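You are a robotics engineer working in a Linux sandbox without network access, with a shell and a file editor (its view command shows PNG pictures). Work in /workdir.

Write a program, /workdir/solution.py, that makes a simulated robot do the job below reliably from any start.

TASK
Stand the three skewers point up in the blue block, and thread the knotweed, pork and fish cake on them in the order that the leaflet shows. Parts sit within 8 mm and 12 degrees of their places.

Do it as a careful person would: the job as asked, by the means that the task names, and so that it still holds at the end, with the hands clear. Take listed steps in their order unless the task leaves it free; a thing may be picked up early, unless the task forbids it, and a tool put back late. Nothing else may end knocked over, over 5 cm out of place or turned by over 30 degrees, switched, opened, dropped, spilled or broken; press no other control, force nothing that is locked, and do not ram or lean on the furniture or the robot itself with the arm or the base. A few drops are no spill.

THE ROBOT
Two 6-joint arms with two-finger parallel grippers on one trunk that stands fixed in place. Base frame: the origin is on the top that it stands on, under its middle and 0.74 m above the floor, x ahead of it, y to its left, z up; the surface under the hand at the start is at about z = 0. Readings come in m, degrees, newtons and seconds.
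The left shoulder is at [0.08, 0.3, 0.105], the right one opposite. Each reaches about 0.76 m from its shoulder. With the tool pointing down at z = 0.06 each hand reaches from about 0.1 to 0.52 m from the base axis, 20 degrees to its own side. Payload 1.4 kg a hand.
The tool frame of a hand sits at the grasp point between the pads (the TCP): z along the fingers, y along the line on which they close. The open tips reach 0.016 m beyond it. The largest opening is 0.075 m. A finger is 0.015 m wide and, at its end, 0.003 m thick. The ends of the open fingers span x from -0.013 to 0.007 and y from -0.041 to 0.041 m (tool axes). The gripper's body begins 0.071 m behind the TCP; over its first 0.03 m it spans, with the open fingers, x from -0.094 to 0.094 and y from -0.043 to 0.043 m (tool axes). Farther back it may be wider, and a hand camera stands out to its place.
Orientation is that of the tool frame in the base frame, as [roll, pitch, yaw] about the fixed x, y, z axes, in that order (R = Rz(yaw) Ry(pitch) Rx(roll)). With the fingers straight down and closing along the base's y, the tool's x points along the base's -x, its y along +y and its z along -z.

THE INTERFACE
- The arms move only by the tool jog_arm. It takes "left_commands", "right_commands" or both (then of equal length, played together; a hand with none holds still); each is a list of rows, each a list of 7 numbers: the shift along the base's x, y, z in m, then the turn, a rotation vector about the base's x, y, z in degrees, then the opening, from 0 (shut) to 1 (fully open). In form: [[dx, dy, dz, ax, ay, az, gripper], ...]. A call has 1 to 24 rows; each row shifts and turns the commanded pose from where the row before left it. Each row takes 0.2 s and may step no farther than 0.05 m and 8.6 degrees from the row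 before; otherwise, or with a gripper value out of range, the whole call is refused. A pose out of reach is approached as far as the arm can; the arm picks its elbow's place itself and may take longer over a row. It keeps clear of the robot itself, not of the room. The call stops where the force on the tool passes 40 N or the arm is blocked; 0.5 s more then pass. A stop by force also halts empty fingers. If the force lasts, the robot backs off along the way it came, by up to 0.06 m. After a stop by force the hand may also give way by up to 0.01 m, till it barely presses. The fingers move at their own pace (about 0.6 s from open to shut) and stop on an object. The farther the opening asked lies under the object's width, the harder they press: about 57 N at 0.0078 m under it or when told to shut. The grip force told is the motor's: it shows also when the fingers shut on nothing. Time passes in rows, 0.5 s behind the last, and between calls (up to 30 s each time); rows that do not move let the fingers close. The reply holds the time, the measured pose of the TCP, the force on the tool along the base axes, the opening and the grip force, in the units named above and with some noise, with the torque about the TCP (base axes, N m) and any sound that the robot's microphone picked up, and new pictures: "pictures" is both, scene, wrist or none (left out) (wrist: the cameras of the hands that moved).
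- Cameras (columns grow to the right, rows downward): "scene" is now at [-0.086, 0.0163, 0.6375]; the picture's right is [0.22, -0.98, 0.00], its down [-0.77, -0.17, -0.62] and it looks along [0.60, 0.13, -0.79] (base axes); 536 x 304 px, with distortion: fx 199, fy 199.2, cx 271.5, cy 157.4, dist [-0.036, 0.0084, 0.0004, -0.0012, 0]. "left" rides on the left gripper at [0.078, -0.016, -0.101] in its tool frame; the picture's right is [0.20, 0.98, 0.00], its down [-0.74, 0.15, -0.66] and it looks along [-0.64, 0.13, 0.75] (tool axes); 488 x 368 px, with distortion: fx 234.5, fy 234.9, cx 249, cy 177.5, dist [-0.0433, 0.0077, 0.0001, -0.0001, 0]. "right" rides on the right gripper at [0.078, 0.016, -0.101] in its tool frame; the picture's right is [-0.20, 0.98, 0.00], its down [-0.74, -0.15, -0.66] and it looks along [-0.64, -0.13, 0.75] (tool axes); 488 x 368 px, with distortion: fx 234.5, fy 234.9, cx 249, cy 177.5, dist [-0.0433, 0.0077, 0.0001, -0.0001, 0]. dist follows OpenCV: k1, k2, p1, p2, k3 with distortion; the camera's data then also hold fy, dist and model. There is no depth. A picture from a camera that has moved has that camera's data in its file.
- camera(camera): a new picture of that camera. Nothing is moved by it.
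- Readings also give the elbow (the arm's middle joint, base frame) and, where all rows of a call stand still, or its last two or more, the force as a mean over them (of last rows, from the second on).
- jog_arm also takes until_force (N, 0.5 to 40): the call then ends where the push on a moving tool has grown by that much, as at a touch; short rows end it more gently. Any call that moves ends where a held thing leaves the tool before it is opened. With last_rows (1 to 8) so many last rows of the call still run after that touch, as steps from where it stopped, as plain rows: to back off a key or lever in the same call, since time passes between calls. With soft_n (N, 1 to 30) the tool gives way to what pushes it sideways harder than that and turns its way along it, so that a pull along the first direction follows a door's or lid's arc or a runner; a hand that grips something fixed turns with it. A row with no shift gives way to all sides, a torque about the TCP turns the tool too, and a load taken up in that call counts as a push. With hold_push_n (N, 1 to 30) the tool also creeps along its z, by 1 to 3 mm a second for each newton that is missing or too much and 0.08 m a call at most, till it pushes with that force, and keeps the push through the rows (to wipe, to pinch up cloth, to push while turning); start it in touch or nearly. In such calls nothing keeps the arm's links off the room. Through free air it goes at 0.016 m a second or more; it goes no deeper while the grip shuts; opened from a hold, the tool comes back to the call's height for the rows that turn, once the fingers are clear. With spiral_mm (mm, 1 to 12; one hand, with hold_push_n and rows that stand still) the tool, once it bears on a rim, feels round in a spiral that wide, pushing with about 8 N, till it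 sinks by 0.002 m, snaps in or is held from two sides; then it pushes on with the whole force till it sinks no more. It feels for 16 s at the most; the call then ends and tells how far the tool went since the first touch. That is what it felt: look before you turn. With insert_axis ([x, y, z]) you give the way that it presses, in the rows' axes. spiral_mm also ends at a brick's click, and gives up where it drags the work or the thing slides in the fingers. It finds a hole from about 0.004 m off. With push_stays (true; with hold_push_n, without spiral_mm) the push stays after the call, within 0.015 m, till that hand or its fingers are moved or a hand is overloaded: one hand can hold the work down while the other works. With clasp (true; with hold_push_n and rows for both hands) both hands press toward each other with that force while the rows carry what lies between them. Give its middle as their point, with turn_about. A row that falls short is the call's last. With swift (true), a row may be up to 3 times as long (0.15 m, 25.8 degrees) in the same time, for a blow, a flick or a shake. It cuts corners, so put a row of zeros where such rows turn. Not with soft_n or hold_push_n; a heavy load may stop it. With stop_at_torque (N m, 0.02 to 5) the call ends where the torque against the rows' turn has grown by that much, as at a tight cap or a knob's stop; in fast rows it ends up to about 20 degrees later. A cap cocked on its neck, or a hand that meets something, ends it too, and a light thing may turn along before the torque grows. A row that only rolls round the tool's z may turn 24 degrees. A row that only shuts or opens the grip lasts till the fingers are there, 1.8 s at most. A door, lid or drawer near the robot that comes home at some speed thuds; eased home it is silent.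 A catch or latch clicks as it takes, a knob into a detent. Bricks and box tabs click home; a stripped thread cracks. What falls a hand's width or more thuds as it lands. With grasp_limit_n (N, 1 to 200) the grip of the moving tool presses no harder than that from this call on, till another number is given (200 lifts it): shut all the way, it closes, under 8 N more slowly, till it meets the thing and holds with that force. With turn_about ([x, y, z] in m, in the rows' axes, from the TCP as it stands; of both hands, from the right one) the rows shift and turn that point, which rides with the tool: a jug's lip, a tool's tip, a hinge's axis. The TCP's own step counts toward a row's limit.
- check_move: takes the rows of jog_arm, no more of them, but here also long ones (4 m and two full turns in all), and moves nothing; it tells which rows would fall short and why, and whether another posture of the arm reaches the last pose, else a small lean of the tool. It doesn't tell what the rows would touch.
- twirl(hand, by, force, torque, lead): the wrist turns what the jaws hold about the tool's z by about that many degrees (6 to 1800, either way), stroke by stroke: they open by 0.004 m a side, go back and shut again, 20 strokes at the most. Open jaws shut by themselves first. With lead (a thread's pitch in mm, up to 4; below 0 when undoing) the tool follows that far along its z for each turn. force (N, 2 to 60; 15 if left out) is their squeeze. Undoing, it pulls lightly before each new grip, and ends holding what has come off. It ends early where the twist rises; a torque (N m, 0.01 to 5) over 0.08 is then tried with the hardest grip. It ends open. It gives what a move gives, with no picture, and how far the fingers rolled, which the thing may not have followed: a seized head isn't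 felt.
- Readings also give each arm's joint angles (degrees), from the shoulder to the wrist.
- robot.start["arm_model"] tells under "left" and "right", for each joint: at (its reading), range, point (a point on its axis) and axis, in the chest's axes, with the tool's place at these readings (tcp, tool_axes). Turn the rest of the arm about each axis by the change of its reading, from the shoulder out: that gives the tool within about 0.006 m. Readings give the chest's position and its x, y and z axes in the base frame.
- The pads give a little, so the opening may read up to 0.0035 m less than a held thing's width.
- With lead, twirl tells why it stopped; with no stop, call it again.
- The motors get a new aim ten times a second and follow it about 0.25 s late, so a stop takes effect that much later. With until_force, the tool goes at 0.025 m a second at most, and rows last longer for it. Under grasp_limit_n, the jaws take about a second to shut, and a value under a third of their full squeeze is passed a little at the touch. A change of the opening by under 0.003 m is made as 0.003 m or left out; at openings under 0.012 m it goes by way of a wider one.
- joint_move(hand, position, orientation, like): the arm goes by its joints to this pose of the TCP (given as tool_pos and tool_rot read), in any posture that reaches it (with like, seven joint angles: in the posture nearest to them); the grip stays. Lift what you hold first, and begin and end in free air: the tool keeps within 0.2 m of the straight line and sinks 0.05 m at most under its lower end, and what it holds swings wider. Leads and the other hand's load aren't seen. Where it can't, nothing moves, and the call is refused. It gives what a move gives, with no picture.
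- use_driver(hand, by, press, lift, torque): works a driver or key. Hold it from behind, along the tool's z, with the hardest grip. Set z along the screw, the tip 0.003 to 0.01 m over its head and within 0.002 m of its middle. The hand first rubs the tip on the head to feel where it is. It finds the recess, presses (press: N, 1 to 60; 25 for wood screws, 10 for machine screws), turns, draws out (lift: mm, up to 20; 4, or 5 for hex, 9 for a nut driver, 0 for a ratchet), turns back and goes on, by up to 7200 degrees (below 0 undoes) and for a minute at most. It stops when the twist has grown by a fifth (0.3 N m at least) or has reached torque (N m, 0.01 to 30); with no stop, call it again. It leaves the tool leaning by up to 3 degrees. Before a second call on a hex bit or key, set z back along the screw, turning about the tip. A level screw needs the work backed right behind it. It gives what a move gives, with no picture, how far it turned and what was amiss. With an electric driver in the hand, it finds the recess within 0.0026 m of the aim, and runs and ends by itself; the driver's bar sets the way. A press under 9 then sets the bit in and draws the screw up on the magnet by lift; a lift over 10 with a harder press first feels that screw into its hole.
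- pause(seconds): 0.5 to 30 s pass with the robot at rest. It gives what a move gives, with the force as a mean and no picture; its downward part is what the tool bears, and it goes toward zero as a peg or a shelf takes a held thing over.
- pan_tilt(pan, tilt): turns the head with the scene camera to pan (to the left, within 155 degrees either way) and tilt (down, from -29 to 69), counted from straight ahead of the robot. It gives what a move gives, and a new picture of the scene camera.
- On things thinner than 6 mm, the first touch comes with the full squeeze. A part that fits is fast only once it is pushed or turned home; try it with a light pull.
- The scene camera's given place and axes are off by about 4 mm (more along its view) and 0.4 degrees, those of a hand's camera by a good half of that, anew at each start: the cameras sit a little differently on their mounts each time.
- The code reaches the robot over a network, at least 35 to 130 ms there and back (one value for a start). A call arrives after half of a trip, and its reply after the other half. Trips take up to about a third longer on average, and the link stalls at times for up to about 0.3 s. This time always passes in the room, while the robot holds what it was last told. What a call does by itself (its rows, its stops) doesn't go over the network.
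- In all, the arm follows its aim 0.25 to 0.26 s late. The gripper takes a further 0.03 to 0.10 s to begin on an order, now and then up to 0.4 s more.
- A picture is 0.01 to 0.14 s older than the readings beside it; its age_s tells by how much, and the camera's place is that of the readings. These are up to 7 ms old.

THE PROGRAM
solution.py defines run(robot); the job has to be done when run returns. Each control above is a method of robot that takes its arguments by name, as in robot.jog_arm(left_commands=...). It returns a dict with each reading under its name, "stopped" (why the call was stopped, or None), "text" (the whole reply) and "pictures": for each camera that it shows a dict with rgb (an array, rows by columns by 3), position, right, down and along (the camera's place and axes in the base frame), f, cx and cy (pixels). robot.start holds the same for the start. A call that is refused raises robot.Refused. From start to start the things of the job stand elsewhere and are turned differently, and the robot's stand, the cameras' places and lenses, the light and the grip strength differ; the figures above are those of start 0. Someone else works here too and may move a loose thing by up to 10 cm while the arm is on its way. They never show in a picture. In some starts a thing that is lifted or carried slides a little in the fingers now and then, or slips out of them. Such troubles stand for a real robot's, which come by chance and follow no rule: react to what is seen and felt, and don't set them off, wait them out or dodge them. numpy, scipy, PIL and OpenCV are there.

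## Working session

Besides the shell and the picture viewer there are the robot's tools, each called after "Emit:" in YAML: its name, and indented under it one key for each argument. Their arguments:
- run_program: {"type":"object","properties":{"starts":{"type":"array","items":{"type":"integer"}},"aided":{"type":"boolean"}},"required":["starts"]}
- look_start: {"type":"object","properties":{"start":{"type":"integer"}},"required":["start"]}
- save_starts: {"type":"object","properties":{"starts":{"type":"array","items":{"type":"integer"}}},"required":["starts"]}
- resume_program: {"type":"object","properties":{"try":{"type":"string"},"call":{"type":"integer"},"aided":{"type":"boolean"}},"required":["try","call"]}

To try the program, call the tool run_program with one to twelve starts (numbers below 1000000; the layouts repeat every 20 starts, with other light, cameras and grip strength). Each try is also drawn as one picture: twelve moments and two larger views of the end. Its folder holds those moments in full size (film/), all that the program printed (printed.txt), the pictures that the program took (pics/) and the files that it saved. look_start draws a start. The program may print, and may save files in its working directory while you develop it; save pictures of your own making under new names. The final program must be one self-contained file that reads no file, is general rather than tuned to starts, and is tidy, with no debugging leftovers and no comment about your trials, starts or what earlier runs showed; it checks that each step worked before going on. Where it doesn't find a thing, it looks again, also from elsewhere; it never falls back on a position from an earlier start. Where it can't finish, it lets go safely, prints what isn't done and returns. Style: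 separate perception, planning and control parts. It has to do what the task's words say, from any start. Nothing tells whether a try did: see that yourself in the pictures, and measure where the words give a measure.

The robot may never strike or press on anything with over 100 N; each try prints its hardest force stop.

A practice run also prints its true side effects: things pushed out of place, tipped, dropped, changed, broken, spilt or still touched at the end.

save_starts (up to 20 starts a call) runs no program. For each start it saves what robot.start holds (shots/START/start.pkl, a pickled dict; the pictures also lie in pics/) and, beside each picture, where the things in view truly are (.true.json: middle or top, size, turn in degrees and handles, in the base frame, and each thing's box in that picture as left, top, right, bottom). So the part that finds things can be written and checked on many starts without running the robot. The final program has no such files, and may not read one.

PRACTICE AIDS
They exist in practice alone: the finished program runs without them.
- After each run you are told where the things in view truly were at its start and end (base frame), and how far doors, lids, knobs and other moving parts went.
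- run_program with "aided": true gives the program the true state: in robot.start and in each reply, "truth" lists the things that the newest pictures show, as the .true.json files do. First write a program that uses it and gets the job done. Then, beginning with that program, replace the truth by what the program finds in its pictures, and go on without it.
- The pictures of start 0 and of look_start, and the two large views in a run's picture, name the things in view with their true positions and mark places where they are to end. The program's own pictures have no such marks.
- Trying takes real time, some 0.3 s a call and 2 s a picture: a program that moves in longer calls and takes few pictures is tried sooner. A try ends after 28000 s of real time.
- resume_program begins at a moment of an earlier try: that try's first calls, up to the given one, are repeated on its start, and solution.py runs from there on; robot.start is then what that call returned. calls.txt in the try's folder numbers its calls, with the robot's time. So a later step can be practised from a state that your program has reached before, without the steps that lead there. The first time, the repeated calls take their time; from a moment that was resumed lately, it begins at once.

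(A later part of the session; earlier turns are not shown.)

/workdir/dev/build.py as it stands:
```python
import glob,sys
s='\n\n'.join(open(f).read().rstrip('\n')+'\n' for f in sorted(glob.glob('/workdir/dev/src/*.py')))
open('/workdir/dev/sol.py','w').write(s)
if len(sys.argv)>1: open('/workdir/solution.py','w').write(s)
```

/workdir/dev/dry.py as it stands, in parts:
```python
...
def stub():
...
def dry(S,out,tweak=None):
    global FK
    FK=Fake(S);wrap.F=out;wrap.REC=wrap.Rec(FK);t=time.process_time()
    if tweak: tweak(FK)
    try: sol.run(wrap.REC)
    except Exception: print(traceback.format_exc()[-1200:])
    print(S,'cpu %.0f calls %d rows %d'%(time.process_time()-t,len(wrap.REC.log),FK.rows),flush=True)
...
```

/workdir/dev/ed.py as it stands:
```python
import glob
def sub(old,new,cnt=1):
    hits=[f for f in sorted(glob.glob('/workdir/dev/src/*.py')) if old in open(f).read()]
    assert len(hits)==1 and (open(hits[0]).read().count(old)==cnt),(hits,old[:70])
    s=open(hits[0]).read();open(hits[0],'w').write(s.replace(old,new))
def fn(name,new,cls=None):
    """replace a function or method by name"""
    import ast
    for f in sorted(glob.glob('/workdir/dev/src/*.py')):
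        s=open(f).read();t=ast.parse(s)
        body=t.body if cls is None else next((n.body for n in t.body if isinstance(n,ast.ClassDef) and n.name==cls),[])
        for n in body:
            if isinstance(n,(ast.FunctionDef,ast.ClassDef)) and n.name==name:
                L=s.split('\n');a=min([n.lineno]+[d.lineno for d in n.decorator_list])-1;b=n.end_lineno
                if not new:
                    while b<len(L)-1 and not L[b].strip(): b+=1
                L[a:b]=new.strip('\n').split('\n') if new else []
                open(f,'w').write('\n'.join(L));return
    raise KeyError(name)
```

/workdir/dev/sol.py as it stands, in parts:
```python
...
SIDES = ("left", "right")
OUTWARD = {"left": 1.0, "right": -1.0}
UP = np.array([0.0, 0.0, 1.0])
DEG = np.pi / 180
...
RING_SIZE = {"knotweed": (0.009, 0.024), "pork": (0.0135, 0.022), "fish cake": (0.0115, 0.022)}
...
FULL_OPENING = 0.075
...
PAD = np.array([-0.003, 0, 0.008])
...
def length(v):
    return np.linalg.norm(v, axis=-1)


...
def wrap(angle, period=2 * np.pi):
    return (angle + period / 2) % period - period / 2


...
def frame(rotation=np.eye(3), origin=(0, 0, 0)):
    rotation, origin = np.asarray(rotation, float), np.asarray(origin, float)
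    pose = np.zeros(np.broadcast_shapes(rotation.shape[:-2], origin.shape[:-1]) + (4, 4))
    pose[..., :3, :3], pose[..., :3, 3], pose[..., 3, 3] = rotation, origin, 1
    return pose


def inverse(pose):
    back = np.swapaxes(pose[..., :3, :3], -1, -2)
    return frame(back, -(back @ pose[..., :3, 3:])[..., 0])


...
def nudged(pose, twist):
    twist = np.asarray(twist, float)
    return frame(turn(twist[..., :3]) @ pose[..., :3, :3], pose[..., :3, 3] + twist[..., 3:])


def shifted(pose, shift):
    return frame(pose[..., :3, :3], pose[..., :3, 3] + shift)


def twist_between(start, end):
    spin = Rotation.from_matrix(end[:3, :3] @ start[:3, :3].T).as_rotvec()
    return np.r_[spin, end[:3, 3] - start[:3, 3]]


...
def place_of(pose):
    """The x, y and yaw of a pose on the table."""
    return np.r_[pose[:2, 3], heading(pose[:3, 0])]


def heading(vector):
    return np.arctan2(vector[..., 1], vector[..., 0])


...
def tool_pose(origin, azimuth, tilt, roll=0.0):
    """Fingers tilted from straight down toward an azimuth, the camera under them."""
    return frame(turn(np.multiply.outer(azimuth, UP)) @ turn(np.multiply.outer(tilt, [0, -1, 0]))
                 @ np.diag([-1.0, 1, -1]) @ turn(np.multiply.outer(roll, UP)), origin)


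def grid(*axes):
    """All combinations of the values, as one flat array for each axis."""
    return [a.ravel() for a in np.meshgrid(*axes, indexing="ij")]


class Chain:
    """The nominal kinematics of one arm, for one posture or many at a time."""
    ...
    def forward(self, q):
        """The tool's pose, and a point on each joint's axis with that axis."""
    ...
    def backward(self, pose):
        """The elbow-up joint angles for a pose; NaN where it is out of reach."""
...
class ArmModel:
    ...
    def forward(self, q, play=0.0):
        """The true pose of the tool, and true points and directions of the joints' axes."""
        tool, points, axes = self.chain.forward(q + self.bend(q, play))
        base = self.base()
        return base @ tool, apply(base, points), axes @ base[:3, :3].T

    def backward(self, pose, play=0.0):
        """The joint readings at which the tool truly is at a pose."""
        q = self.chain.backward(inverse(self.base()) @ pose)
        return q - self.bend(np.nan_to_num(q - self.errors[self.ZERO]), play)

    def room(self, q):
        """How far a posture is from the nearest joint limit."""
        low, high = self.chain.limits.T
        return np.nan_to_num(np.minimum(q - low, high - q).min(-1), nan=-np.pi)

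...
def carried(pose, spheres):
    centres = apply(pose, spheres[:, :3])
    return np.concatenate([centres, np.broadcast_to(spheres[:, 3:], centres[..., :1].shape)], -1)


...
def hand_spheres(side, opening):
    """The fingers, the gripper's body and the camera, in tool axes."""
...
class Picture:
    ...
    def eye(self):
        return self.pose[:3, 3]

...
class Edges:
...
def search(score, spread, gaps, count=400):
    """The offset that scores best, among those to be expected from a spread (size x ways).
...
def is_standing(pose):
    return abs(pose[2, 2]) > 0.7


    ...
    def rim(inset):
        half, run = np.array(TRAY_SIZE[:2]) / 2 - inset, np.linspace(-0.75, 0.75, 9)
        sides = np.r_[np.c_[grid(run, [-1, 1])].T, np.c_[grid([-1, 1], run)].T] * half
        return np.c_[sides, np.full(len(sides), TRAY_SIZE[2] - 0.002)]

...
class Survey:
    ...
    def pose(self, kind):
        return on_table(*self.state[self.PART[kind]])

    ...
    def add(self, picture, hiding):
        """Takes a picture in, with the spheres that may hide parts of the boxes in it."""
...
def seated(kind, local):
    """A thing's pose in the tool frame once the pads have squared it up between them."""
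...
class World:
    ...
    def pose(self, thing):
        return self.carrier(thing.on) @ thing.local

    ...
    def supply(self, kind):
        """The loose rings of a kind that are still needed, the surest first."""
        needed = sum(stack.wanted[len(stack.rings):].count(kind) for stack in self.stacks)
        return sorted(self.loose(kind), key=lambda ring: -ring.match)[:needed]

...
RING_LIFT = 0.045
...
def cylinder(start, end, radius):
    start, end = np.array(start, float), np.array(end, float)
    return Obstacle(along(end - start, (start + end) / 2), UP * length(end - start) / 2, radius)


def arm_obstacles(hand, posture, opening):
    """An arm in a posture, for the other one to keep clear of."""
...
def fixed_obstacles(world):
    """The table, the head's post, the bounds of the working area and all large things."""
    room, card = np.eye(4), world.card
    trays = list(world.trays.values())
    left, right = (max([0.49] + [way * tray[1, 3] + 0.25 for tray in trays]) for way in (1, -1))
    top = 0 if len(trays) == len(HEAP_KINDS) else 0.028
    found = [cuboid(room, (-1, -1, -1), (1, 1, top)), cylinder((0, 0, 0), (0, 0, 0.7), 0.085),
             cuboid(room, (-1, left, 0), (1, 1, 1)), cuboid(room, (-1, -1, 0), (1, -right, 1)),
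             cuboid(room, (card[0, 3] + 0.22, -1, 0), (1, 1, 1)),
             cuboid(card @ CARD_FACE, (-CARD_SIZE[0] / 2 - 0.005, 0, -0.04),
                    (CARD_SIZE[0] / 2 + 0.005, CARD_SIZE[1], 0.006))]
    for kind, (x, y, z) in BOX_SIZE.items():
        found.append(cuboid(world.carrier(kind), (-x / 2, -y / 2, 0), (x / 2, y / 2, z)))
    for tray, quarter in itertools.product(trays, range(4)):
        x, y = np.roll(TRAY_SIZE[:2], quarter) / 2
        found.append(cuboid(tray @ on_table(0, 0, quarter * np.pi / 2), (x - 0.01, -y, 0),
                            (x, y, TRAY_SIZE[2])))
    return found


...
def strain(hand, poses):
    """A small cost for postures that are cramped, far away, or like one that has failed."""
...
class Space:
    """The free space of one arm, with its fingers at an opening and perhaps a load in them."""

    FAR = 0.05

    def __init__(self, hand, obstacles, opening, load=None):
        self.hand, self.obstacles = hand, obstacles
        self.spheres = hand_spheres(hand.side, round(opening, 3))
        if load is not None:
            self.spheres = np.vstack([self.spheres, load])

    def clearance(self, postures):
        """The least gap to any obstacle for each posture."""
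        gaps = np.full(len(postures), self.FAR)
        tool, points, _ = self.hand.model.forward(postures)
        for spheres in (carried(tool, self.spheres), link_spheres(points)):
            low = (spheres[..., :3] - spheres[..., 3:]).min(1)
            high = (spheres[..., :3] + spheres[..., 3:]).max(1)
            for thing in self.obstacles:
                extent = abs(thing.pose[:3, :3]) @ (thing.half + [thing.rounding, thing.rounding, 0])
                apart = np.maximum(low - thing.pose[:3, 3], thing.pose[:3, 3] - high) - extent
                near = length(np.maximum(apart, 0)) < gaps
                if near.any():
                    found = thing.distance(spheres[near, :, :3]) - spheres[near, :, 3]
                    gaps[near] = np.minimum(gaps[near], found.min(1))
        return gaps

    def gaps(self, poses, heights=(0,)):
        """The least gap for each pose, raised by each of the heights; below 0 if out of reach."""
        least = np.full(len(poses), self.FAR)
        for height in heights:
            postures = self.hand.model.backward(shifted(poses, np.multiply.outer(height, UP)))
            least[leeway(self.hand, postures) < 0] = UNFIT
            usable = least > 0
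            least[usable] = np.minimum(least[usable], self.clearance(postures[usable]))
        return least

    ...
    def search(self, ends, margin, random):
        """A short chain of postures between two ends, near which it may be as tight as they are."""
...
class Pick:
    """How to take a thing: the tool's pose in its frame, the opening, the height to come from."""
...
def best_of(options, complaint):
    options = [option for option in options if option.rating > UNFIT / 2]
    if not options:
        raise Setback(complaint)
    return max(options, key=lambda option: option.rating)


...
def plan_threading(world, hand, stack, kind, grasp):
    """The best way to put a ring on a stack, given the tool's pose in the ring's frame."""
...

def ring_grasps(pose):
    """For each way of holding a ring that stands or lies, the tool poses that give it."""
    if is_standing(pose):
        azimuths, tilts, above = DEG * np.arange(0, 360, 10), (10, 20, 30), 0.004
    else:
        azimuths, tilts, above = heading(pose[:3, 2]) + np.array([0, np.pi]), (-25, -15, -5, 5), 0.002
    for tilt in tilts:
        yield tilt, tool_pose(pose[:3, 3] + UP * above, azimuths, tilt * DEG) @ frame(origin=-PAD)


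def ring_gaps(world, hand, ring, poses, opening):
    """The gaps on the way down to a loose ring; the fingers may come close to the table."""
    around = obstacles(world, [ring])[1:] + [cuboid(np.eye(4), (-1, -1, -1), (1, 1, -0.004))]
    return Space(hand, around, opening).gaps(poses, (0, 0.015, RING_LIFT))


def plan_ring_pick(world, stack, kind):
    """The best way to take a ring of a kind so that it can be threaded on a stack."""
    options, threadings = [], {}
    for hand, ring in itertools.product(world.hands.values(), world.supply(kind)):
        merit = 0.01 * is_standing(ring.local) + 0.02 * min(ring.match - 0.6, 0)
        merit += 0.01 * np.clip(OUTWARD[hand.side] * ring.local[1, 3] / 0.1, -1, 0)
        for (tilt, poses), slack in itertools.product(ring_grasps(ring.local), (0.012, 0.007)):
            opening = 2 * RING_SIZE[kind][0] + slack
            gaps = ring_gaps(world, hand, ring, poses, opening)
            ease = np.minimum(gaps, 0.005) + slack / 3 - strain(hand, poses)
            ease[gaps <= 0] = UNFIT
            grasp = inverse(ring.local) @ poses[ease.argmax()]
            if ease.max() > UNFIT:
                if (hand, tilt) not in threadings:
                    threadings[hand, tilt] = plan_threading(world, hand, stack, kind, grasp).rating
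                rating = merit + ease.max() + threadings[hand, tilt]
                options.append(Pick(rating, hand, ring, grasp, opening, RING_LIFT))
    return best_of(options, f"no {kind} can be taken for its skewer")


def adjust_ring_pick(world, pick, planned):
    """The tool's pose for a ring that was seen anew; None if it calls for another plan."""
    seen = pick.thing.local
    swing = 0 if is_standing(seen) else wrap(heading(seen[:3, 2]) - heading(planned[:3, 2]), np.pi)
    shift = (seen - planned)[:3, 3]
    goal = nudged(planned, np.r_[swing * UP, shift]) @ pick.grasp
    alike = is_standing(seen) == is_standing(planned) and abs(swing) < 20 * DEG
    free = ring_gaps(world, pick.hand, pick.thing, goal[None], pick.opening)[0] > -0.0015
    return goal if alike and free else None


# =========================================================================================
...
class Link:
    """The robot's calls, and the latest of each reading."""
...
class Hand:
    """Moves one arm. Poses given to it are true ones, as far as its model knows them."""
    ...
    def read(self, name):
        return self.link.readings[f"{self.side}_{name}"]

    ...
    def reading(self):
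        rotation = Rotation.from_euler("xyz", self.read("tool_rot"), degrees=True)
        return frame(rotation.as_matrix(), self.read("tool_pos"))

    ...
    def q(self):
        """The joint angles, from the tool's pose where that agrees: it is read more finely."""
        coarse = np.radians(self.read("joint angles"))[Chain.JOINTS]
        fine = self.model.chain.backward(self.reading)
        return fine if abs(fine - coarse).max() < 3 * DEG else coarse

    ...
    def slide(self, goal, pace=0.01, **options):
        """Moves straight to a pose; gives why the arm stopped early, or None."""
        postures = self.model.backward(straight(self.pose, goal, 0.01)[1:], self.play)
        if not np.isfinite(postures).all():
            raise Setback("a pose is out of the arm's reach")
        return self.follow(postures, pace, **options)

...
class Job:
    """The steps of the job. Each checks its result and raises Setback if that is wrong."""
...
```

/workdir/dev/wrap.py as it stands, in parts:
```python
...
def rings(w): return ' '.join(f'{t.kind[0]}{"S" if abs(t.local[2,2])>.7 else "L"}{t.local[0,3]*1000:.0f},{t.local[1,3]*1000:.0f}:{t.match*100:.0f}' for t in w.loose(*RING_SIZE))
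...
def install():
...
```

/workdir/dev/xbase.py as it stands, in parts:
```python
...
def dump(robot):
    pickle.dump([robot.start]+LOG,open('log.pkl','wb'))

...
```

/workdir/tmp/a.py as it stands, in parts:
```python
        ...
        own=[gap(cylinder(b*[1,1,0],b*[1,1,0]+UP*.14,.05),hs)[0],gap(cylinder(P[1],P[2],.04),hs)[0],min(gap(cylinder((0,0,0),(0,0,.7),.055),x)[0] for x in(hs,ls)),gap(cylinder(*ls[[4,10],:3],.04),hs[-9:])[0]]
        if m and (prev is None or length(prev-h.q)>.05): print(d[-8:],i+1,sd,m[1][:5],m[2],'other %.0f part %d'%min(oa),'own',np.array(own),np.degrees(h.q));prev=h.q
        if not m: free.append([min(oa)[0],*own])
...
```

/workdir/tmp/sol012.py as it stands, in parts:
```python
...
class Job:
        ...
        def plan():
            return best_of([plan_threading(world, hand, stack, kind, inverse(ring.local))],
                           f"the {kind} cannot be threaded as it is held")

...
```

```bash
cd /workdir; cat > /tmp/d4.py <<'E'
import sys; sys.path.insert(0,'/workdir/dev')
import dry,sol
from dry import *
Job.ATTEMPTS=1;stub();wrap.install();wrap.keep=lambda *a:0
for S,kind in ((2,'knotweed'),(4,'pork'),(17,'knotweed')):
    dry(S,open('/dev/null','w'))
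    w=wrap.JOB.world;st=min(w.stacks,key=lambda s:len(s.rings));print(wrap.rings(w),'stack at',w.pose(st.skewer)[:2,3]*1000,{k:(place_of(t)*[1000,1000,57.3]).round() for k,t in w.trays.items()})
    for r in w.supply(kind):
        print(r.local[:3,3]*1000,'axis',np.degrees(heading(r.local[:3,2])))
        for h in w.hands.values():
            for tilt,P in ring_grasps(r.local):
                g=ring_gaps(w,h,r,P,2*RING_SIZE[kind][0]+.007)
                if g.max()>-.9: print('  ',h.side,tilt,'gap %.1f'%(g.max()*1000),'thread %.3f'%plan_threading(w,h,st,kind,inverse(r.local)@P[g.argmax()]).rating)
E
python3 /tmp/d4.py | grep -v -E "Giving|Not done|cpu" | cut -c1-250; grep -E "PICK|watcher" tmp/dry15.txt | cut -c1-150
```

```text
[386] Setback: no knotweed can be taken for its skewer.
kL363,296:70 stack at [344.  -65.1] {'knotweed': array([302., 335.,  90.]), 'pork': array([ 312., -250.,   90.])}
[363. 296.  10.] axis 81.0
   left -25 gap -3.6 thread 0.003
   left -15 gap -3.7 thread 0.003
   left -5 gap -4.3 thread 0.001
   left 5 gap -4.2 thread 0.001
[364] Setback: no pork can be taken for its skewer.
kL247,156:70 pS188,-324:70 stack at [ 232.9 -116.4] {'knotweed': array([267., 214.,  90.]), 'pork': array([ 260., -350.,  -90.])}
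[ 188. -324.   12.] axis 0.0
[350] Setback: no knotweed can be taken for its skewer.
kS174,329:70 kL199,286:70 pS200,-308:70 stack at [157.7  48.9] {'knotweed': array([212., 332.,  90.]), 'pork': array([ 228., -238.,  -88.])}
[174. 329.  13.] axis 0.0
[199. 286.  10.] axis 126.0
[42] PICK left skewer [205.7 273.1   6. ] tilt 25 az 29 rating 0.0564 open 0.026 m 1.00
[54]   watcher [281.   29.6  64.9] tilt 39 az -14 dist 169 worker tilt 25 az -69 down to 133
[76] PICK left skewer [255.7 272.    6. ] tilt 25 az 19 rating 0.0343 open 0.026 m 1.00
[88]   watcher [227.4  45.6  67.8] tilt 40 az -8 dist 169 worker tilt 25 az -79 down to 133
[110] PICK left skewer [305.7 270.8   6. ] tilt 25 az -11 rating 0.0455 open 0.026 m 1.00
[122]   watcher [282.9 109.1 126.7] tilt 42 az 103 dist 241 worker tilt 25 az -109 down to 118
[144] PICK right pork [228. -98.  12.] tilt 30 az 130 rating 0.0137 open 0.039 m 0.70
```

```bash
cd /workdir; python3 - <<'E'
import json,numpy as np
for S in range(20):
    T={}
    for c in ('scene','left','right'):
        for t in json.load(open(f'/workdir/shots/{S}/pics/000_{c}.true.json'))['things']: T[t['name'],tuple(t['centre'])]=t
    R=[t for t in T.values() if any(k in t['name'] for k in ('knot','pork','fish')) and 'tray' not in t['name']]
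    d=sorted((round(1000*np.hypot(t['centre'][0]-.08,abs(t['centre'][1])-.3)),t['name'][0]+('L' if t['tilt']>45 else 'S')) for t in R)
    print(S,len(R),d[:4],d[-1],[(t['name'][:12],t['centre'][:2]) for t in T.values() if 'tray' in t['name']])
E
```

```text
0 12 [(188, 'kS'), (198, 'kS'), (208, 'pS'), (211, 'pS')] (295, 'fS') []
1 11 [(197, 'kL'), (204, 'pS'), (222, 'pS'), (239, 'kL')] (303, 'fS') []
2 12 [(184, 'kS'), (190, 'kS'), (205, 'pS'), (206, 'pS')] (283, 'kL') []
3 11 [(149, 'kS'), (156, 'pS'), (162, 'kS'), (179, 'pS')] (261, 'fS') []
4 11 [(148, 'pS'), (152, 'kS'), (156, 'pS'), (193, 'kL')] (252, 'kS') [('pork roll tr', [0.26, -0.35])]
5 12 [(198, 'pS'), (204, 'pS'), (219, 'kS'), (223, 'pS')] (290, 'kS') []
6 12 [(197, 'kL'), (199, 'kS'), (204, 'pS'), (209, 'kS')] (282, 'kL') []
7 12 [(148, 'pS'), (149, 'kS'), (157, 'pS'), (157, 'pS')] (229, 'kS') []
8 12 [(198, 'pS'), (199, 'kS'), (201, 'kL'), (205, 'pS')] (290, 'fS') []
9 12 [(149, 'kS'), (150, 'pS'), (153, 'kS'), (156, 'pS')] (235, 'fS') []
10 12 [(198, 'pS'), (199, 'kS'), (201, 'kS'), (204, 'pS')] (281, 'fS') []
11 12 [(197, 'kS'), (198, 'pS'), (199, 'kS'), (201, 'kL')] (285, 'kL') []
12 12 [(148, 'pS'), (149, 'kS'), (153, 'kS'), (156, 'pS')] (235, 'fS') []
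13 12 [(188, 'kL'), (204, 'pS'), (209, 'kS'), (216, 'pS')] (278, 'fS') []
14 11 [(149, 'kS'), (156, 'pS'), (162, 'kS'), (179, 'pS')] (261, 'fS') []
15 9 [(161, 'kS'), (178, 'pS'), (194, 'kL'), (211, 'pS')] (293, 'fS') [('knotweed rin', [0.26, 0.415])]
16 11 [(198, 'kS'), (204, 'pS'), (222, 'pS'), (230, 'kL')] (303, 'fS') []
17 11 [(98, 'kS'), (120, 'kL'), (120, 'pS'), (131, 'pS')] (212, 'fS') [('pork roll tr', [0.228, -0.238])]
18 12 [(195, 'kL'), (198, 'pS'), (201, 'kS'), (204, 'pS')] (281, 'fS') []
19 12 [(193, 'kL'), (204, 'pS'), (230, 'kS'), (238, 'kL')] (303, 'fS') []
```

```bash
cd /workdir; cp solution.py tmp/stub.py; cat > dev/x4.py <<'E'
import sys,pickle
sys.path.insert(0,'/workdir/dev')
from sol import *
def run(robot):
    link=Link(robot);h=Hand(link,'left');out=[]
    b=17*DEG;rad=np.array([np.cos(b),np.sin(b),0]);base=np.array([.08,.3,0]);tang=np.cross(UP,rad)
    h.slide(tool_pose(np.array([.3,.36,.1]),b,10*DEG),.02)
    for z,az,ti,le in itertools.product((.012,.057),(0,30,-30,60,-60,90,-90,110,-110),(-25,-10,0,10,25),(0,12,24)):
        if le and abs(az)<50: continue
        T=nudged(tool_pose(base+.18*rad+UP*z,b+az*DEG,ti*DEG),np.r_[tang*le*DEG,0,0,0])
        tw=twist_between(h.reading,T)
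        rows=[[*map(float,tw[3:]),*map(float,np.degrees(tw[:3])),.4]]+[[*map(float,-.005*rad),0,0,0,.4]]*23
        try: r=robot.check_move(left_commands=rows)['text']
        except robot.Refused as e: r='REF '+str(e)
        out.append((z,az,ti,le,T,r))
    pickle.dump((robot.start,out),open('out.pkl','wb'))
    for o in out[:3]: print(o[:4],o[5][:500])
E
cat > solution.py <<'E'
import sys
sys.path.insert(0,'/workdir/dev')
from x4 import run
E
```

```text
(no output)
```

Emit:
run_program:
  starts: [17]
  aided: true

```text
start 17: the program ran to its end; ended at 12 s after 211 calls; force stops 0; side effects: none; picture: runs/013_start17/film.png
truly, at the start (base frame, m): blue skewer block middle [0.194, 0.002, 0.02], turned 125.0 degrees; bamboo skewer middle [0.184, 0.147, 0.081], turned -91.0 degrees; bamboo skewer middle [0.234, 0.147, 0.081], turned -91.0 degrees; bamboo skewer middle [0.284, 0.146, 0.081], turned -91.0 degrees; pork roll middle [0.194, -0.187, 0.012], turned -88.0 degrees; pork roll middle [0.196, -0.239, 0.012], turned -88.0 degrees; knotweed ring middle [0.174, 0.329, 0.013], turned -91.0 degrees; knotweed ring middle [0.199, 0.286, 0.01], turned 126.0 degrees; fish cake ring middle [0.258, -0.185, 0.012], turned -88.0 degrees; knotweed ring middle [0.239, 0.38, 0.013], turned -91.0 degrees; pork roll middle [0.2, -0.308, 0.012], turned 73.0 degrees; fish cake ring middle [0.26, -0.237, 0.012], turned -88.0 degrees; knotweed ring middle [0.22, 0.32, 0.01], turned 21.0 degrees; fish cake ring middle [0.261, -0.289, 0.012], turned -88.0 degrees; knotweed ring middle [0.255, 0.305, 0.01], turned -116.0 degrees; pork roll tray middle [0.228, -0.238, 0.009], turned -88.0 degrees
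truly, at the end (base frame, m): blue skewer block middle [0.194, 0.002, 0.02], turned 125.0 degrees; bamboo skewer middle [0.184, 0.147, 0.081], turned -91.0 degrees; bamboo skewer middle [0.234, 0.147, 0.081], turned -91.0 degrees; bamboo skewer middle [0.284, 0.146, 0.081], turned -91.0 degrees; pork roll middle [0.194, -0.187, 0.012], turned -88.0 degrees; knotweed ring middle [0.175, 0.381, 0.013], turned -91.0 degrees; pork roll middle [0.196, -0.239, 0.012], turned -88.0 degrees; knotweed ring middle [0.174, 0.329, 0.013], turned -91.0 degrees; knotweed ring middle [0.199, 0.286, 0.01], turned 126.0 degrees; fish cake ring middle [0.258, -0.185, 0.012], turned -88.0 degrees; knotweed ring middle [0.239, 0.38, 0.013], turned -91.0 degrees; pork roll middle [0.2, -0.308, 0.012], turned 73.0 degrees; fish cake ring middle [0.26, -0.237, 0.012], turned -88.0 degrees; knotweed ring middle [0.22, 0.32, 0.01], turned 21.0 degrees; fish cake ring middle [0.261, -0.289, 0.012], turned -88.0 degrees; knotweed ring middle [0.255, 0.305, 0.01], turned -116.0 degrees
(0.012, 0, -25, 0) left hand would fall short: row 19, 20, 21, 22, 23, 24 (row 19: the arm would meet the robot's body; short by 0.004 m and 0.0 degrees; no clear posture reaches the last pose from here; it does with the tool turned by [6.0, 13.0, -4.0] degrees about the base axes)
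(0.012, 0, -10, 0) left hand would fall short: row 13, 14, 15, 16, 17, 18, 19, 20, 21, 22, 23, 24 (row 13: the arm would meet the robot's body; short by 0.004 m and 0.0 degrees; no clear posture reaches the last pose from here; it does with the tool turned by [14.0, 26.0, -4.0] degrees about the base axes)
(0.012, 0, 0, 0) left hand would fall short: row 9, 10, 11, 12, 13, 14, 15, 16, 17, 18, 19, 20, 21, 22, 23, 24 (row 9: the arm would meet the robot's body; short by 0.005 m and 0.0 degrees; no clear posture reaches the last pose from here; it does with the tool turned by [14.0, 27.0, 0.0] degrees about the base axes)
```

```bash
cd /workdir; cp tmp/stub.py solution.py; cat > /tmp/g1.py <<'E'
import sys,pickle,re
sys.path.insert(0,'/workdir/dev')
from sol import *
st,out=pickle.load(open('/workdir/runs/013_start17/out.pkl','rb'))
class L: readings=st
h=Hand(L,'left');b=17*DEG;rad=np.array([np.cos(b),np.sin(b),0])
res={}
for z,az,ti,le,T,r in out:
    m=re.search(r'\(row (\d+): ([^;]*);',r)
    n=int(m[1]) if m else 25;why=m[2] if m else ''
    rmin=.18-.005*(n-2)
    P=shifted(T,-rad*.005*(n-2));q=h.model.chain.backward(P)
    tool,points,_=h.model.chain.forward(np.nan_to_num(q[None]))
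    sp=hand_spheres('left',FULL_OPENING);sp=carried(tool,sp[sp[:,3]>=.015]);foot=points[:,:1]*[1,1,0];g=[]
    for start,end,radius in ((foot,foot+.14*UP,.05),(points[:,1:2],points[:,2:3],.04)):
        o,run=sp[...,:3]-start,end-start;sh=np.clip((o*run).sum(-1)/length(run)**2,0,1);x=(length(o-sh[...,None]*run)-sp[...,3]-radius)[0];g+=[x.min(),x.argmin()]
    res[z,az,le,ti]='%3.0f%s(%3.0f,%3.0f)'%(rmin*1000,'B' if 'body' in why else 'J' if 'joint' in why else '?' if why else ' ',g[0]*1000,g[2]*1000)
for z,az,le in sorted({k[:3] for k in res}):
    if az in (0,30,-30,60,90,-90,110): print(z,'%4d %2d'%(az,le),*[res[z,az,le,t] for t in (-25,-10,0,10,25)])
print({re.sub(r'\d+','#',m[1]) for *_,r in out for m in [re.search(r'\(row \d+: ([^;]*);',r)] if m})
E
python3 /tmp/g1.py
```

```text
0.012  -90  0  95B( 31, 26) 100B( 27, 20) 105B( 29, 20) 110B( 32, 23) 110B( 32, 23)
0.012  -90 12  85B( 35, 28)  95B( 38, 29)  95B( 36, 26)  95B( 34, 25)  95B( 35, 26)
0.012  -90 24  75B( 39, 32)  80B( 40, 31)  80B( 38, 29)  80B( 37, 28)  80B( 37, 28)
0.012  -30  0 100B( 14, -0) 125B( 11,  4) 140B( 11,  5) 155B( 14,  7) 155B(  3,  5)
0.012    0  0  95B( 16,  1) 125B( 13,  4) 145B( 13,  5) 165B( 16,  6) 180B( 11,  9)
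0.012   30  0  65 (  4,  1)  70B( -4,  1)  85B(  3,  8)  95B(  8, 12)  95B( 12,  8)
0.012   60  0  80B( 36, 34)  90B( 34, 26) 100B( 34, 25) 105B( 30, 21) 110B( 25, 18)
0.012   60 12  70B( 43, 37)  75B( 35, 26)  85B( 36, 26)  95B( 37, 28) 105B( 37, 28)
0.012   60 24  65 ( 51, 45)  65 ( 41, 32)  70B( 38, 29)  80B( 40, 31)  90B( 40, 30)
0.012   90  0 110B( 39, 34) 105B( 29, 22) 110B( 32, 24) 110B( 32, 23) 110B( 32, 23)
0.012   90 12 100B( 43, 37)  95B( 35, 27)  95B( 34, 25)  95B( 35, 25)  95B( 36, 26)
0.012   90 24  95B( 53, 46)  80B( 37, 29)  80B( 37, 28)  80B( 38, 28)  80B( 40, 30)
0.012  110  0 140B( 50, 47) 135B( 46, 39) 120B( 32, 23) 120B( 32, 23) 185J( 97, 88)
0.012  110 12 135B( 58, 52) 110B( 37, 28) 110B( 39, 29) 105B( 36, 27) 180J(115,101)
0.012  110 24 125B( 61, 54)  95B( 39, 29)  90B( 38, 28)  90B( 41, 32) 160J(118, 98)
0.057  -90  0 105B( 39, 32) 105B( 32, 27) 110B( 33, 30) 110B( 32, 28) 110B( 32, 28)
0.057  -90 12  90B( 39, 32)  95B( 38, 34)  95B( 36, 33)  95B( 34, 32)  95B( 35, 32)
0.057  -90 24  80B( 44, 35)  85B( 45, 39)  85B( 43, 39)  85B( 42, 38)  85B( 42, 37)
0.057  -30  0  80B( 11,-11) 105B(  2, -3) 125B(  1,  4) 140B(  1,  5) 165B( 12,  6)
0.057    0  0  75B( 13, -9) 100B( -0, -6) 125B( -2, -1) 150B(  2,  4) 185B( 16,  7)
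0.057   30  0  65 ( 19,  7)  65 (  3,  7)  70B(  1, 10)  80B(  3, 15)  95B( 12, 11)
0.057   60  0  85B( 44, 36)  95B( 38, 33) 105B( 39, 34) 110B( 35, 31) 115B( 30, 26)
0.057   60 12  80B( 52, 42)  85B( 44, 38)  90B( 41, 37)  95B( 37, 35) 105B( 37, 34)
0.057   60 24  75B( 60, 46)  80B( 55, 45)  80B( 48, 41)  85B( 45, 41)  90B( 40, 37)
0.057   90  0 105B( 34, 28) 110B( 34, 29) 110B( 32, 29) 110B( 32, 29) 110B( 32, 31)
0.057   90 12  95B( 39, 32)  95B( 35, 32)  95B( 34, 32)  95B( 35, 33)  95B( 36, 34)
0.057   90 24  85B( 44, 35)  85B( 42, 37)  85B( 42, 38)  85B( 43, 39)  85B( 45, 39)
0.057  110  0 125B( 36, 29) 125B( 36, 29) 120B( 32, 28) 115B( 27, 28) 185J( 98, 93)
0.057  110 12 115B( 40, 32) 110B( 37, 33) 105B( 34, 33) 100B( 32, 34) 180J(117,101)
0.057  110 24 105B( 44, 36)  95B( 39, 35)  95B( 43, 40)  90B( 43, 40) 185J(145,110)
{'joint # at its end (# is at the shoulder)', "the arm would meet the robot's body"}
```

```bash
cd /workdir; cat > /tmp/g2.py <<'E'
import sys,pickle,re
sys.path.insert(0,'/workdir/dev')
from sol import *
from scipy.optimize import minimize
st,out=pickle.load(open('/workdir/runs/013_start17/out.pkl','rb'))
class L: readings=st
h=Hand(L,'left');b=17*DEG;rad=np.array([np.cos(b),np.sin(b),0]);P=[];K=[]
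for z,az,ti,le,T,r in out:
    m=re.search(r'\(row (\d+): ([^;]*);',r)
    if m and 'body' in m[2] and int(m[1])>1: P.append(shifted(T,-rad*.005*(int(m[1])-1.5)));K.append((z,az,ti,le))
P=np.array(P);q=h.model.chain.backward(P);ok=np.isfinite(q).all(1);P=P[ok];q=q[ok];K=np.array(K)[ok];print(len(P))
tool,points,_=h.model.chain.forward(q);print(points[0,:3])
def gap(x):
    hy,xf,xb,zf,zb,rb,rc,top,du=x
    body=np.stack(grid(np.linspace(xb,xf,4),[-hy,0,hy],np.linspace(zb,zf,3)),-1)
    S=np.vstack([np.c_[body,np.full(len(body),rb)],[(.084,-.016,-.107,rc)]]);sp=carried(tool,S);foot=points[:,:1]*[1,1,0];g=[]
    for start,end,radius in ((foot,foot+top*UP,0),(points[:,1:2],points[:,2:3],du)):
        o,run=sp[...,:3]-start,end-start;sh=np.clip((o*run).sum(-1)/length(run)**2,0,1);g.append((length(o-sh[...,None]*run)-sp[...,3]-radius).min(1))
    return np.min(g,0)
x0=np.array([.032,-.011,-.08,-.06,-.1,.1,.075,.1,-.005])
for it in range(3):
    r=minimize(lambda x:np.sqrt((1000*gap(x))**2+1).mean(),x0,method='Nelder-Mead',options=dict(maxfev=2500,initial_simplex=x0+np.vstack([np.zeros(9),np.eye(9)*.012])));x0=r.x
g=gap(r.x)*1000;print((r.x*1000).round(),r.fun,np.percentile(g,[0,5,25,50,75,95,100]).round(1))
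print(K[np.argsort(-g)[:8]],np.sort(g)[::-1][:8].round())
E
python3 /tmp/g2.py
```

```text
190
[[0.0601     0.3        0.0643    ]
 [0.07939289 0.3052749  0.1052    ]
 [0.11272281 0.31458192 0.36697547]]
[ 56.   3. -59. -48. -72.  66.  75.  96. -14.] 3.255307716490505 [-14.8  -5.1  -2.1   0.1   1.8   6.2  24.8]
[[ 1.2e-02  1.1e+02 -2.5e+01  1.2e+01]
 [ 1.2e-02  1.1e+02 -2.5e+01  2.4e+01]
 [ 1.2e-02  1.1e+02 -2.5e+01  0.0e+00]
 [ 1.2e-02  1.1e+02 -1.0e+01  0.0e+00]
 [ 1.2e-02  9.0e+01 -2.5e+01  2.4e+01]
 [ 5.7e-02 -6.0e+01 -2.5e+01  2.4e+01]
 [ 5.7e-02  6.0e+01 -2.5e+01  2.4e+01]
 [ 5.7e-02 -6.0e+01 -1.0e+01  2.4e+01]] [25. 24. 23. 19. 13.  9.  7.  7.]
```

```bash
cd /workdir; cat >> /tmp/g2.py <<'E'
import glob
Qb,Qf=[],[]
for d in sorted(glob.glob('/workdir/runs/012*')):
    s,Lg=pickle.load(open(d+'/log.pkl','rb'))
    for i,(n,a,r) in enumerate(Lg):
        if n!='jog_arm': continue
        k='left' if 'left_commands' in a else 'right';qq=np.radians(r[k+'_joint angles'])[Chain.JOINTS]
        if k=='right': qq=qq*[-1,1,1,1,1,-1];qq[4]=np.pi-qq[4]
        if "robot's body" in r['text']: Qb.append(qq);print(d[-6:],i+1,k,np.degrees(qq).round(),r[k+'_tool_pos'])
        else: Qf.append(qq)
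Qf=np.array(Qf)[::4];n1,n2=len(q),len(Qb)
tool,points,_=h.model.chain.forward(np.vstack([q,Qb,Qf]))
def loss(x):
    g=1000*gap(x);a=g[:n1];return np.where(a>0,4*a,-a).mean()+20*np.maximum(-g[n1+n2:],0).mean()
x0=r0=np.array([56,3,-75,-48,-80,66,75,96,-14])/1000
for it in range(3):
    x0=minimize(loss,x0,method='Nelder-Mead',options=dict(maxfev=900,initial_simplex=x0+np.vstack([np.zeros(9),np.eye(9)*.01]))).x
g=1000*gap(x0);print((x0*1000).round(),np.percentile(g[:n1],[0,5,25,50,75,95,100]).round(1),'blocked',g[n1:n1+n2].round(),'free',np.sort(g[n1+n2:])[:6].round())
E
python3 /tmp/g2.py | tail -8
```

```text
start7 250 right [-18. -32. 137.  56.  98.  24.] [0.2216, -0.2394, 0.081]
start7 251 right [-18. -32. 137.  56.  98.  24.] [0.2216, -0.2394, 0.081]
start7 252 right [-18. -32. 137.  56.  98.  24.] [0.2216, -0.2395, 0.081]
start9 5 left [-18. -32. 130.  77.  47. -48.] [0.2006, 0.2513, 0.1332]
start9 12 left [-15. -34. 130.  75.  53. -38.] [0.1989, 0.2544, 0.1309]
start9 20 left [-14. -35. 131.  74.  53. -37.] [0.2006, 0.2522, 0.1314]
[ 58.   4. -70. -47. -72.  66.  78.  95. -14.] [-17.1  -7.3  -4.3  -2.2  -0.2   3.8  22.2] blocked [-28.   3.   2. -21.   1.  27.  27.  27.  27.  27.  27.  27.  27.  -2.
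  -5.  -5.] free [15. 20. 26. 26. 27. 29.]
```

```bash
cd /workdir; cat > /tmp/e8.py <<'E'
import sys; sys.path.insert(0,'/workdir/dev')
from ed import *
fn('leeway','''
def leeway(hand, postures):
    """How far postures are from the joints' limits, and from the hand meeting its own arm."""
    tool, points, _ = hand.model.chain.forward(np.nan_to_num(postures))
    body = np.stack(grid(np.linspace(-0.07, 0.004, 4), [-0.058, 0, 0.058], [-0.072, -0.047], [0.07]), -1)
    camera = (0.084, -0.016 * OUTWARD[hand.side], -0.107, 0.083)
    spheres = carried(tool, np.vstack([body, camera]))
    foot, least = points[:, :1] * [1, 1, 0], 0.2 * (hand.model.room(postures) - 3 * DEG)
    for start, end, slimmer in ((foot, foot + 0.095 * UP, 0), (points[:, 1:2], points[:, 2:3], 0.014)):
        offsets, run = spheres[..., :3] - start, end - start
        share = np.clip((offsets * run).sum(-1) / length(run) ** 2, 0, 1)
        gaps = length(offsets - share[..., None] * run) - spheres[..., 3] + slimmer
        least = np.minimum(least, 2 * gaps.min(1))
    return least
''')
E
python3 /tmp/e8.py; python3 dev/build.py; cat > /tmp/g3.py <<'E'
import sys,pickle,glob
sys.path.insert(0,'/workdir/dev')
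from sol import *
for d in sorted(glob.glob('/workdir/runs/012*')):
    s,Lg=pickle.load(open(d+'/log.pkl','rb'))
    class L: readings=dict(s)
    H={k:Hand(L,k) for k in SIDES};last=None
    for i,(n,a,r) in enumerate(Lg):
        L.readings.update(r)
        if n=='jog_arm' and "robot's body" in r['text']:
            k='left' if 'left_commands' in a else 'right';h=H[k];o=H[SIDES[1-SIDES.index(k)]]
            if last is not None and abs(h.q-last).max()<.02: continue
            last=h.q
            print(d[-6:],i+1,k,np.degrees(h.q).round(),h.reading[:3,3].round(3),'leeway/2 %.0f'%(500*leeway(h,h.q[None])[0]),'post %.0f'%(1000*Space(h,[cylinder((0,0,0),(0,0,.7),.085)],h.opening).clearance(h.q[None])[0]),'other %.0f'%(1000*Space(h,arm_obstacles(o,o.q,o.opening),h.opening).clearance(h.q[None])[0]),r['text'].split('short by')[1][:26])
E
python3 /tmp/g3.py
```

```text
start0 204 right [ 73. -45. 145.  71. 142.  66.] [ 0.19  -0.236  0.1  ] leeway/2 -2 post 50 other 23  0.024 m and 5.0 degrees)

start1 9 left [-25. -41. 138.  54.  30. -29.] [0.251 0.242 0.162] leeway/2 -2 post 50 other 50  0.008 m and 1.0 degrees)

start4 34 right [104. -25. 138.  81. 161.  73.] [ 0.174 -0.164  0.145] leeway/2 -3 post 5 other 50  0.009 m and 3.0 degrees)

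start7 5 left [ -3. -38. 137.  54.  47. -23.] [0.232 0.207 0.132] leeway/2 -4 post 50 other 50  0.015 m and 4.0 degrees)

start7 244 right [ 18. -32. 137.  56.  81. -25.] [ 0.22  -0.239  0.082] leeway/2 -3 post 50 other 50  0.01 m and 4.0 degrees)
r
start9 5 left [-18. -32. 130.  77.  47. -48.] [0.201 0.251 0.133] leeway/2 -7 post 50 other 50  0.006 m and 2.0 degrees)

start9 12 left [-15. -35. 131.  75.  53. -38.] [0.199 0.254 0.131] leeway/2 -10 post 50 other 50  0.012 m and 4.0 degrees)

start9 20 left [-14. -35. 131.  74.  53. -37.] [0.201 0.252 0.131] leeway/2 -10 post 50 other 50  0.012 m and 4.0 degrees)
```

```bash
cd /workdir; cat > /tmp/e9.py <<'E'
import sys; sys.path.insert(0,'/workdir/dev')
from ed import *
sub("cylinder((0, 0, 0), (0, 0, 0.7), 0.085)","cylinder((0, 0, 0), (0, 0, 0.7), 0.065)")
sub("near = length(np.maximum(apart, 0)) < gaps\n","near = length(np.maximum(apart, 0)) <= np.maximum(gaps, 0)\n                near &= gaps > -self.DEEP\n")
sub("    FAR = 0.05\n","    FAR, DEEP = 0.05, 0.008\n")
sub("usable = least > 0\n","usable = least > -self.DEEP\n")
fn('ring_grasps','''
def ring_grasps(pose):
    """For each way of holding a ring that stands or lies, the tool poses that give it."""
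    if is_standing(pose):
        azimuths, tilts, above = DEG * np.arange(0, 360, 6), (-10, 0, 10, 20, 30), 0.004
    else:
        azimuths = heading(pose[:3, 2]) + np.add(*grid([0, np.pi], DEG * np.array([0, -8, 8])))
        tilts, above = (-30, -20, -10, 0, 10), 0.002
    for tilt in tilts:
        yield tilt, tool_pose(pose[:3, 3] + UP * above, azimuths, tilt * DEG) @ frame(origin=-PAD)
''')
fn('plan_ring_pick','''
def plan_ring_pick(world, stack, kind):
    """The best way to take a ring of a kind so that it can be threaded on a stack.

    Where there is no other way, a finger may brush a neighbour or the tray's rim.
    """
    options, threadings = [], {}
    for hand, ring in itertools.product(world.hands.values(), world.supply(kind)):
        standing = is_standing(ring.local)
        merit = 0.01 * standing + 0.02 * min(ring.match - 0.6, 0)
        merit += 0.01 * np.clip(OUTWARD[hand.side] * ring.local[1, 3] / 0.1, -1, 0)
        for (tilt, poses), slack in itertools.product(ring_grasps(ring.local), (0.012, 0.007)):
            opening = 2 * RING_SIZE[kind][0] + slack
            gaps = ring_gaps(world, hand, ring, poses, opening)
            ease = np.minimum(gaps, 0.005) + 8 * np.minimum(gaps, 0) + slack / 3 - strain(hand, poses)
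            ease -= 0.02 * abs(poses[:, :3, 1] @ ring.local[:3, 2])
            if gaps[ease.argmax()] > -0.006:
                grasp, style = inverse(ring.local) @ poses[ease.argmax()], (hand, standing, tilt)
                if style not in threadings:
                    held = inverse(seated(kind, inverse(grasp)))
                    threadings[style] = plan_threading(world, hand, stack, kind, held).rating
                rating = merit + ease.max() + threadings[style]
                options.append(Pick(rating, hand, ring, grasp, opening, RING_LIFT))
    return best_of(options, f"no {kind} can be taken for its skewer")
''')
fn('adjust_ring_pick','''
def adjust_ring_pick(world, pick, planned):
    """The tool's pose for a ring that was seen anew; None if that calls for another plan."""
    seen = pick.thing.local
    swing = 0 if is_standing(seen) else wrap(heading(seen[:3, 2]) - heading(planned[:3, 2]), np.pi)
    shift = (seen - planned)[:3, 3]
    goals = np.array([planned, nudged(planned, np.r_[swing * UP, shift])]) @ pick.grasp
    before, after = ring_gaps(world, pick.hand, pick.thing, goals, pick.opening)
    alike = is_standing(seen) == is_standing(planned) and abs(swing) < 20 * DEG
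    return goals[1] if alike and after > min(max(before, -0.006), 0) - 0.002 else None
''')
E
python3 /tmp/e9.py; python3 dev/build.py; python3 - <<'E'
s=open('/workdir/dev/dry.py').read()
s=s.replace("        s.ch={","""        for n,c in {17:[('knotweed ring',(.175,.381,.013))],4:[('pork roll',(.228,-.402,.012))]}.get(S,[]): s.truth[n,c]=dict(name=n,centre=c,yaw=0,tilt=0)
        s.ch={""")
open('/workdir/dev/dry.py','w').write(s)
E
(timeout 570 python3 dev/dry.py 0 1 2 3 4 5 6 7 8 9 > tmp/dryA.txt 2>&1 &); timeout 570 python3 dev/dry.py 17 15 10 11 12 13 14 16 18 19 > tmp/dryB.txt 2>&1; sleep 20; cat tmp/dryA.txt tmp/dryB.txt | grep -v Done | cut -c1-150
```

```text
0 cpu 35 calls 416 rows 2385
1 cpu 38 calls 410 rows 2372
2 cpu 35 calls 411 rows 2288
3 cpu 33 calls 409 rows 2238
4 cpu 47 calls 412 rows 2391
5 cpu 129 calls 414 rows 2412
6 cpu 41 calls 408 rows 2258
[393] Setback: no knotweed can be taken for its skewer.
[405] Setback: no knotweed can be taken for its skewer.
[415] Setback: no knotweed can be taken for its skewer.
[415] Giving up: a step has failed too often.
[416] Not done: 0 skewers are not in the block; not threaded: knotweed
17 cpu 38 calls 416 rows 2463
[158] Setback: there is no free place for the left hand.
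[162] Setback: there is no free place for the left hand.
[166] Setback: there is no free place for the left hand.
[166] Giving up: a step has failed too often.
[171] Not done: 0 skewers are not in the block; not threaded: pork, knotweed, pork, knotweed, knotweed, fish cake, knotweed, pork, fish cake, knotweed
15 cpu 16 calls 171 rows 931
10 cpu 36 calls 405 rows 2323
11 cpu 34 calls 415 rows 2339
12 cpu 32 calls 413 rows 2305
13 cpu 39 calls 413 rows 2312
14 cpu 38 calls 414 rows 2422
16 cpu 39 calls 412 rows 2309
18 cpu 39 calls 408 rows 2258
19 cpu 39 calls 408 rows 2284
```

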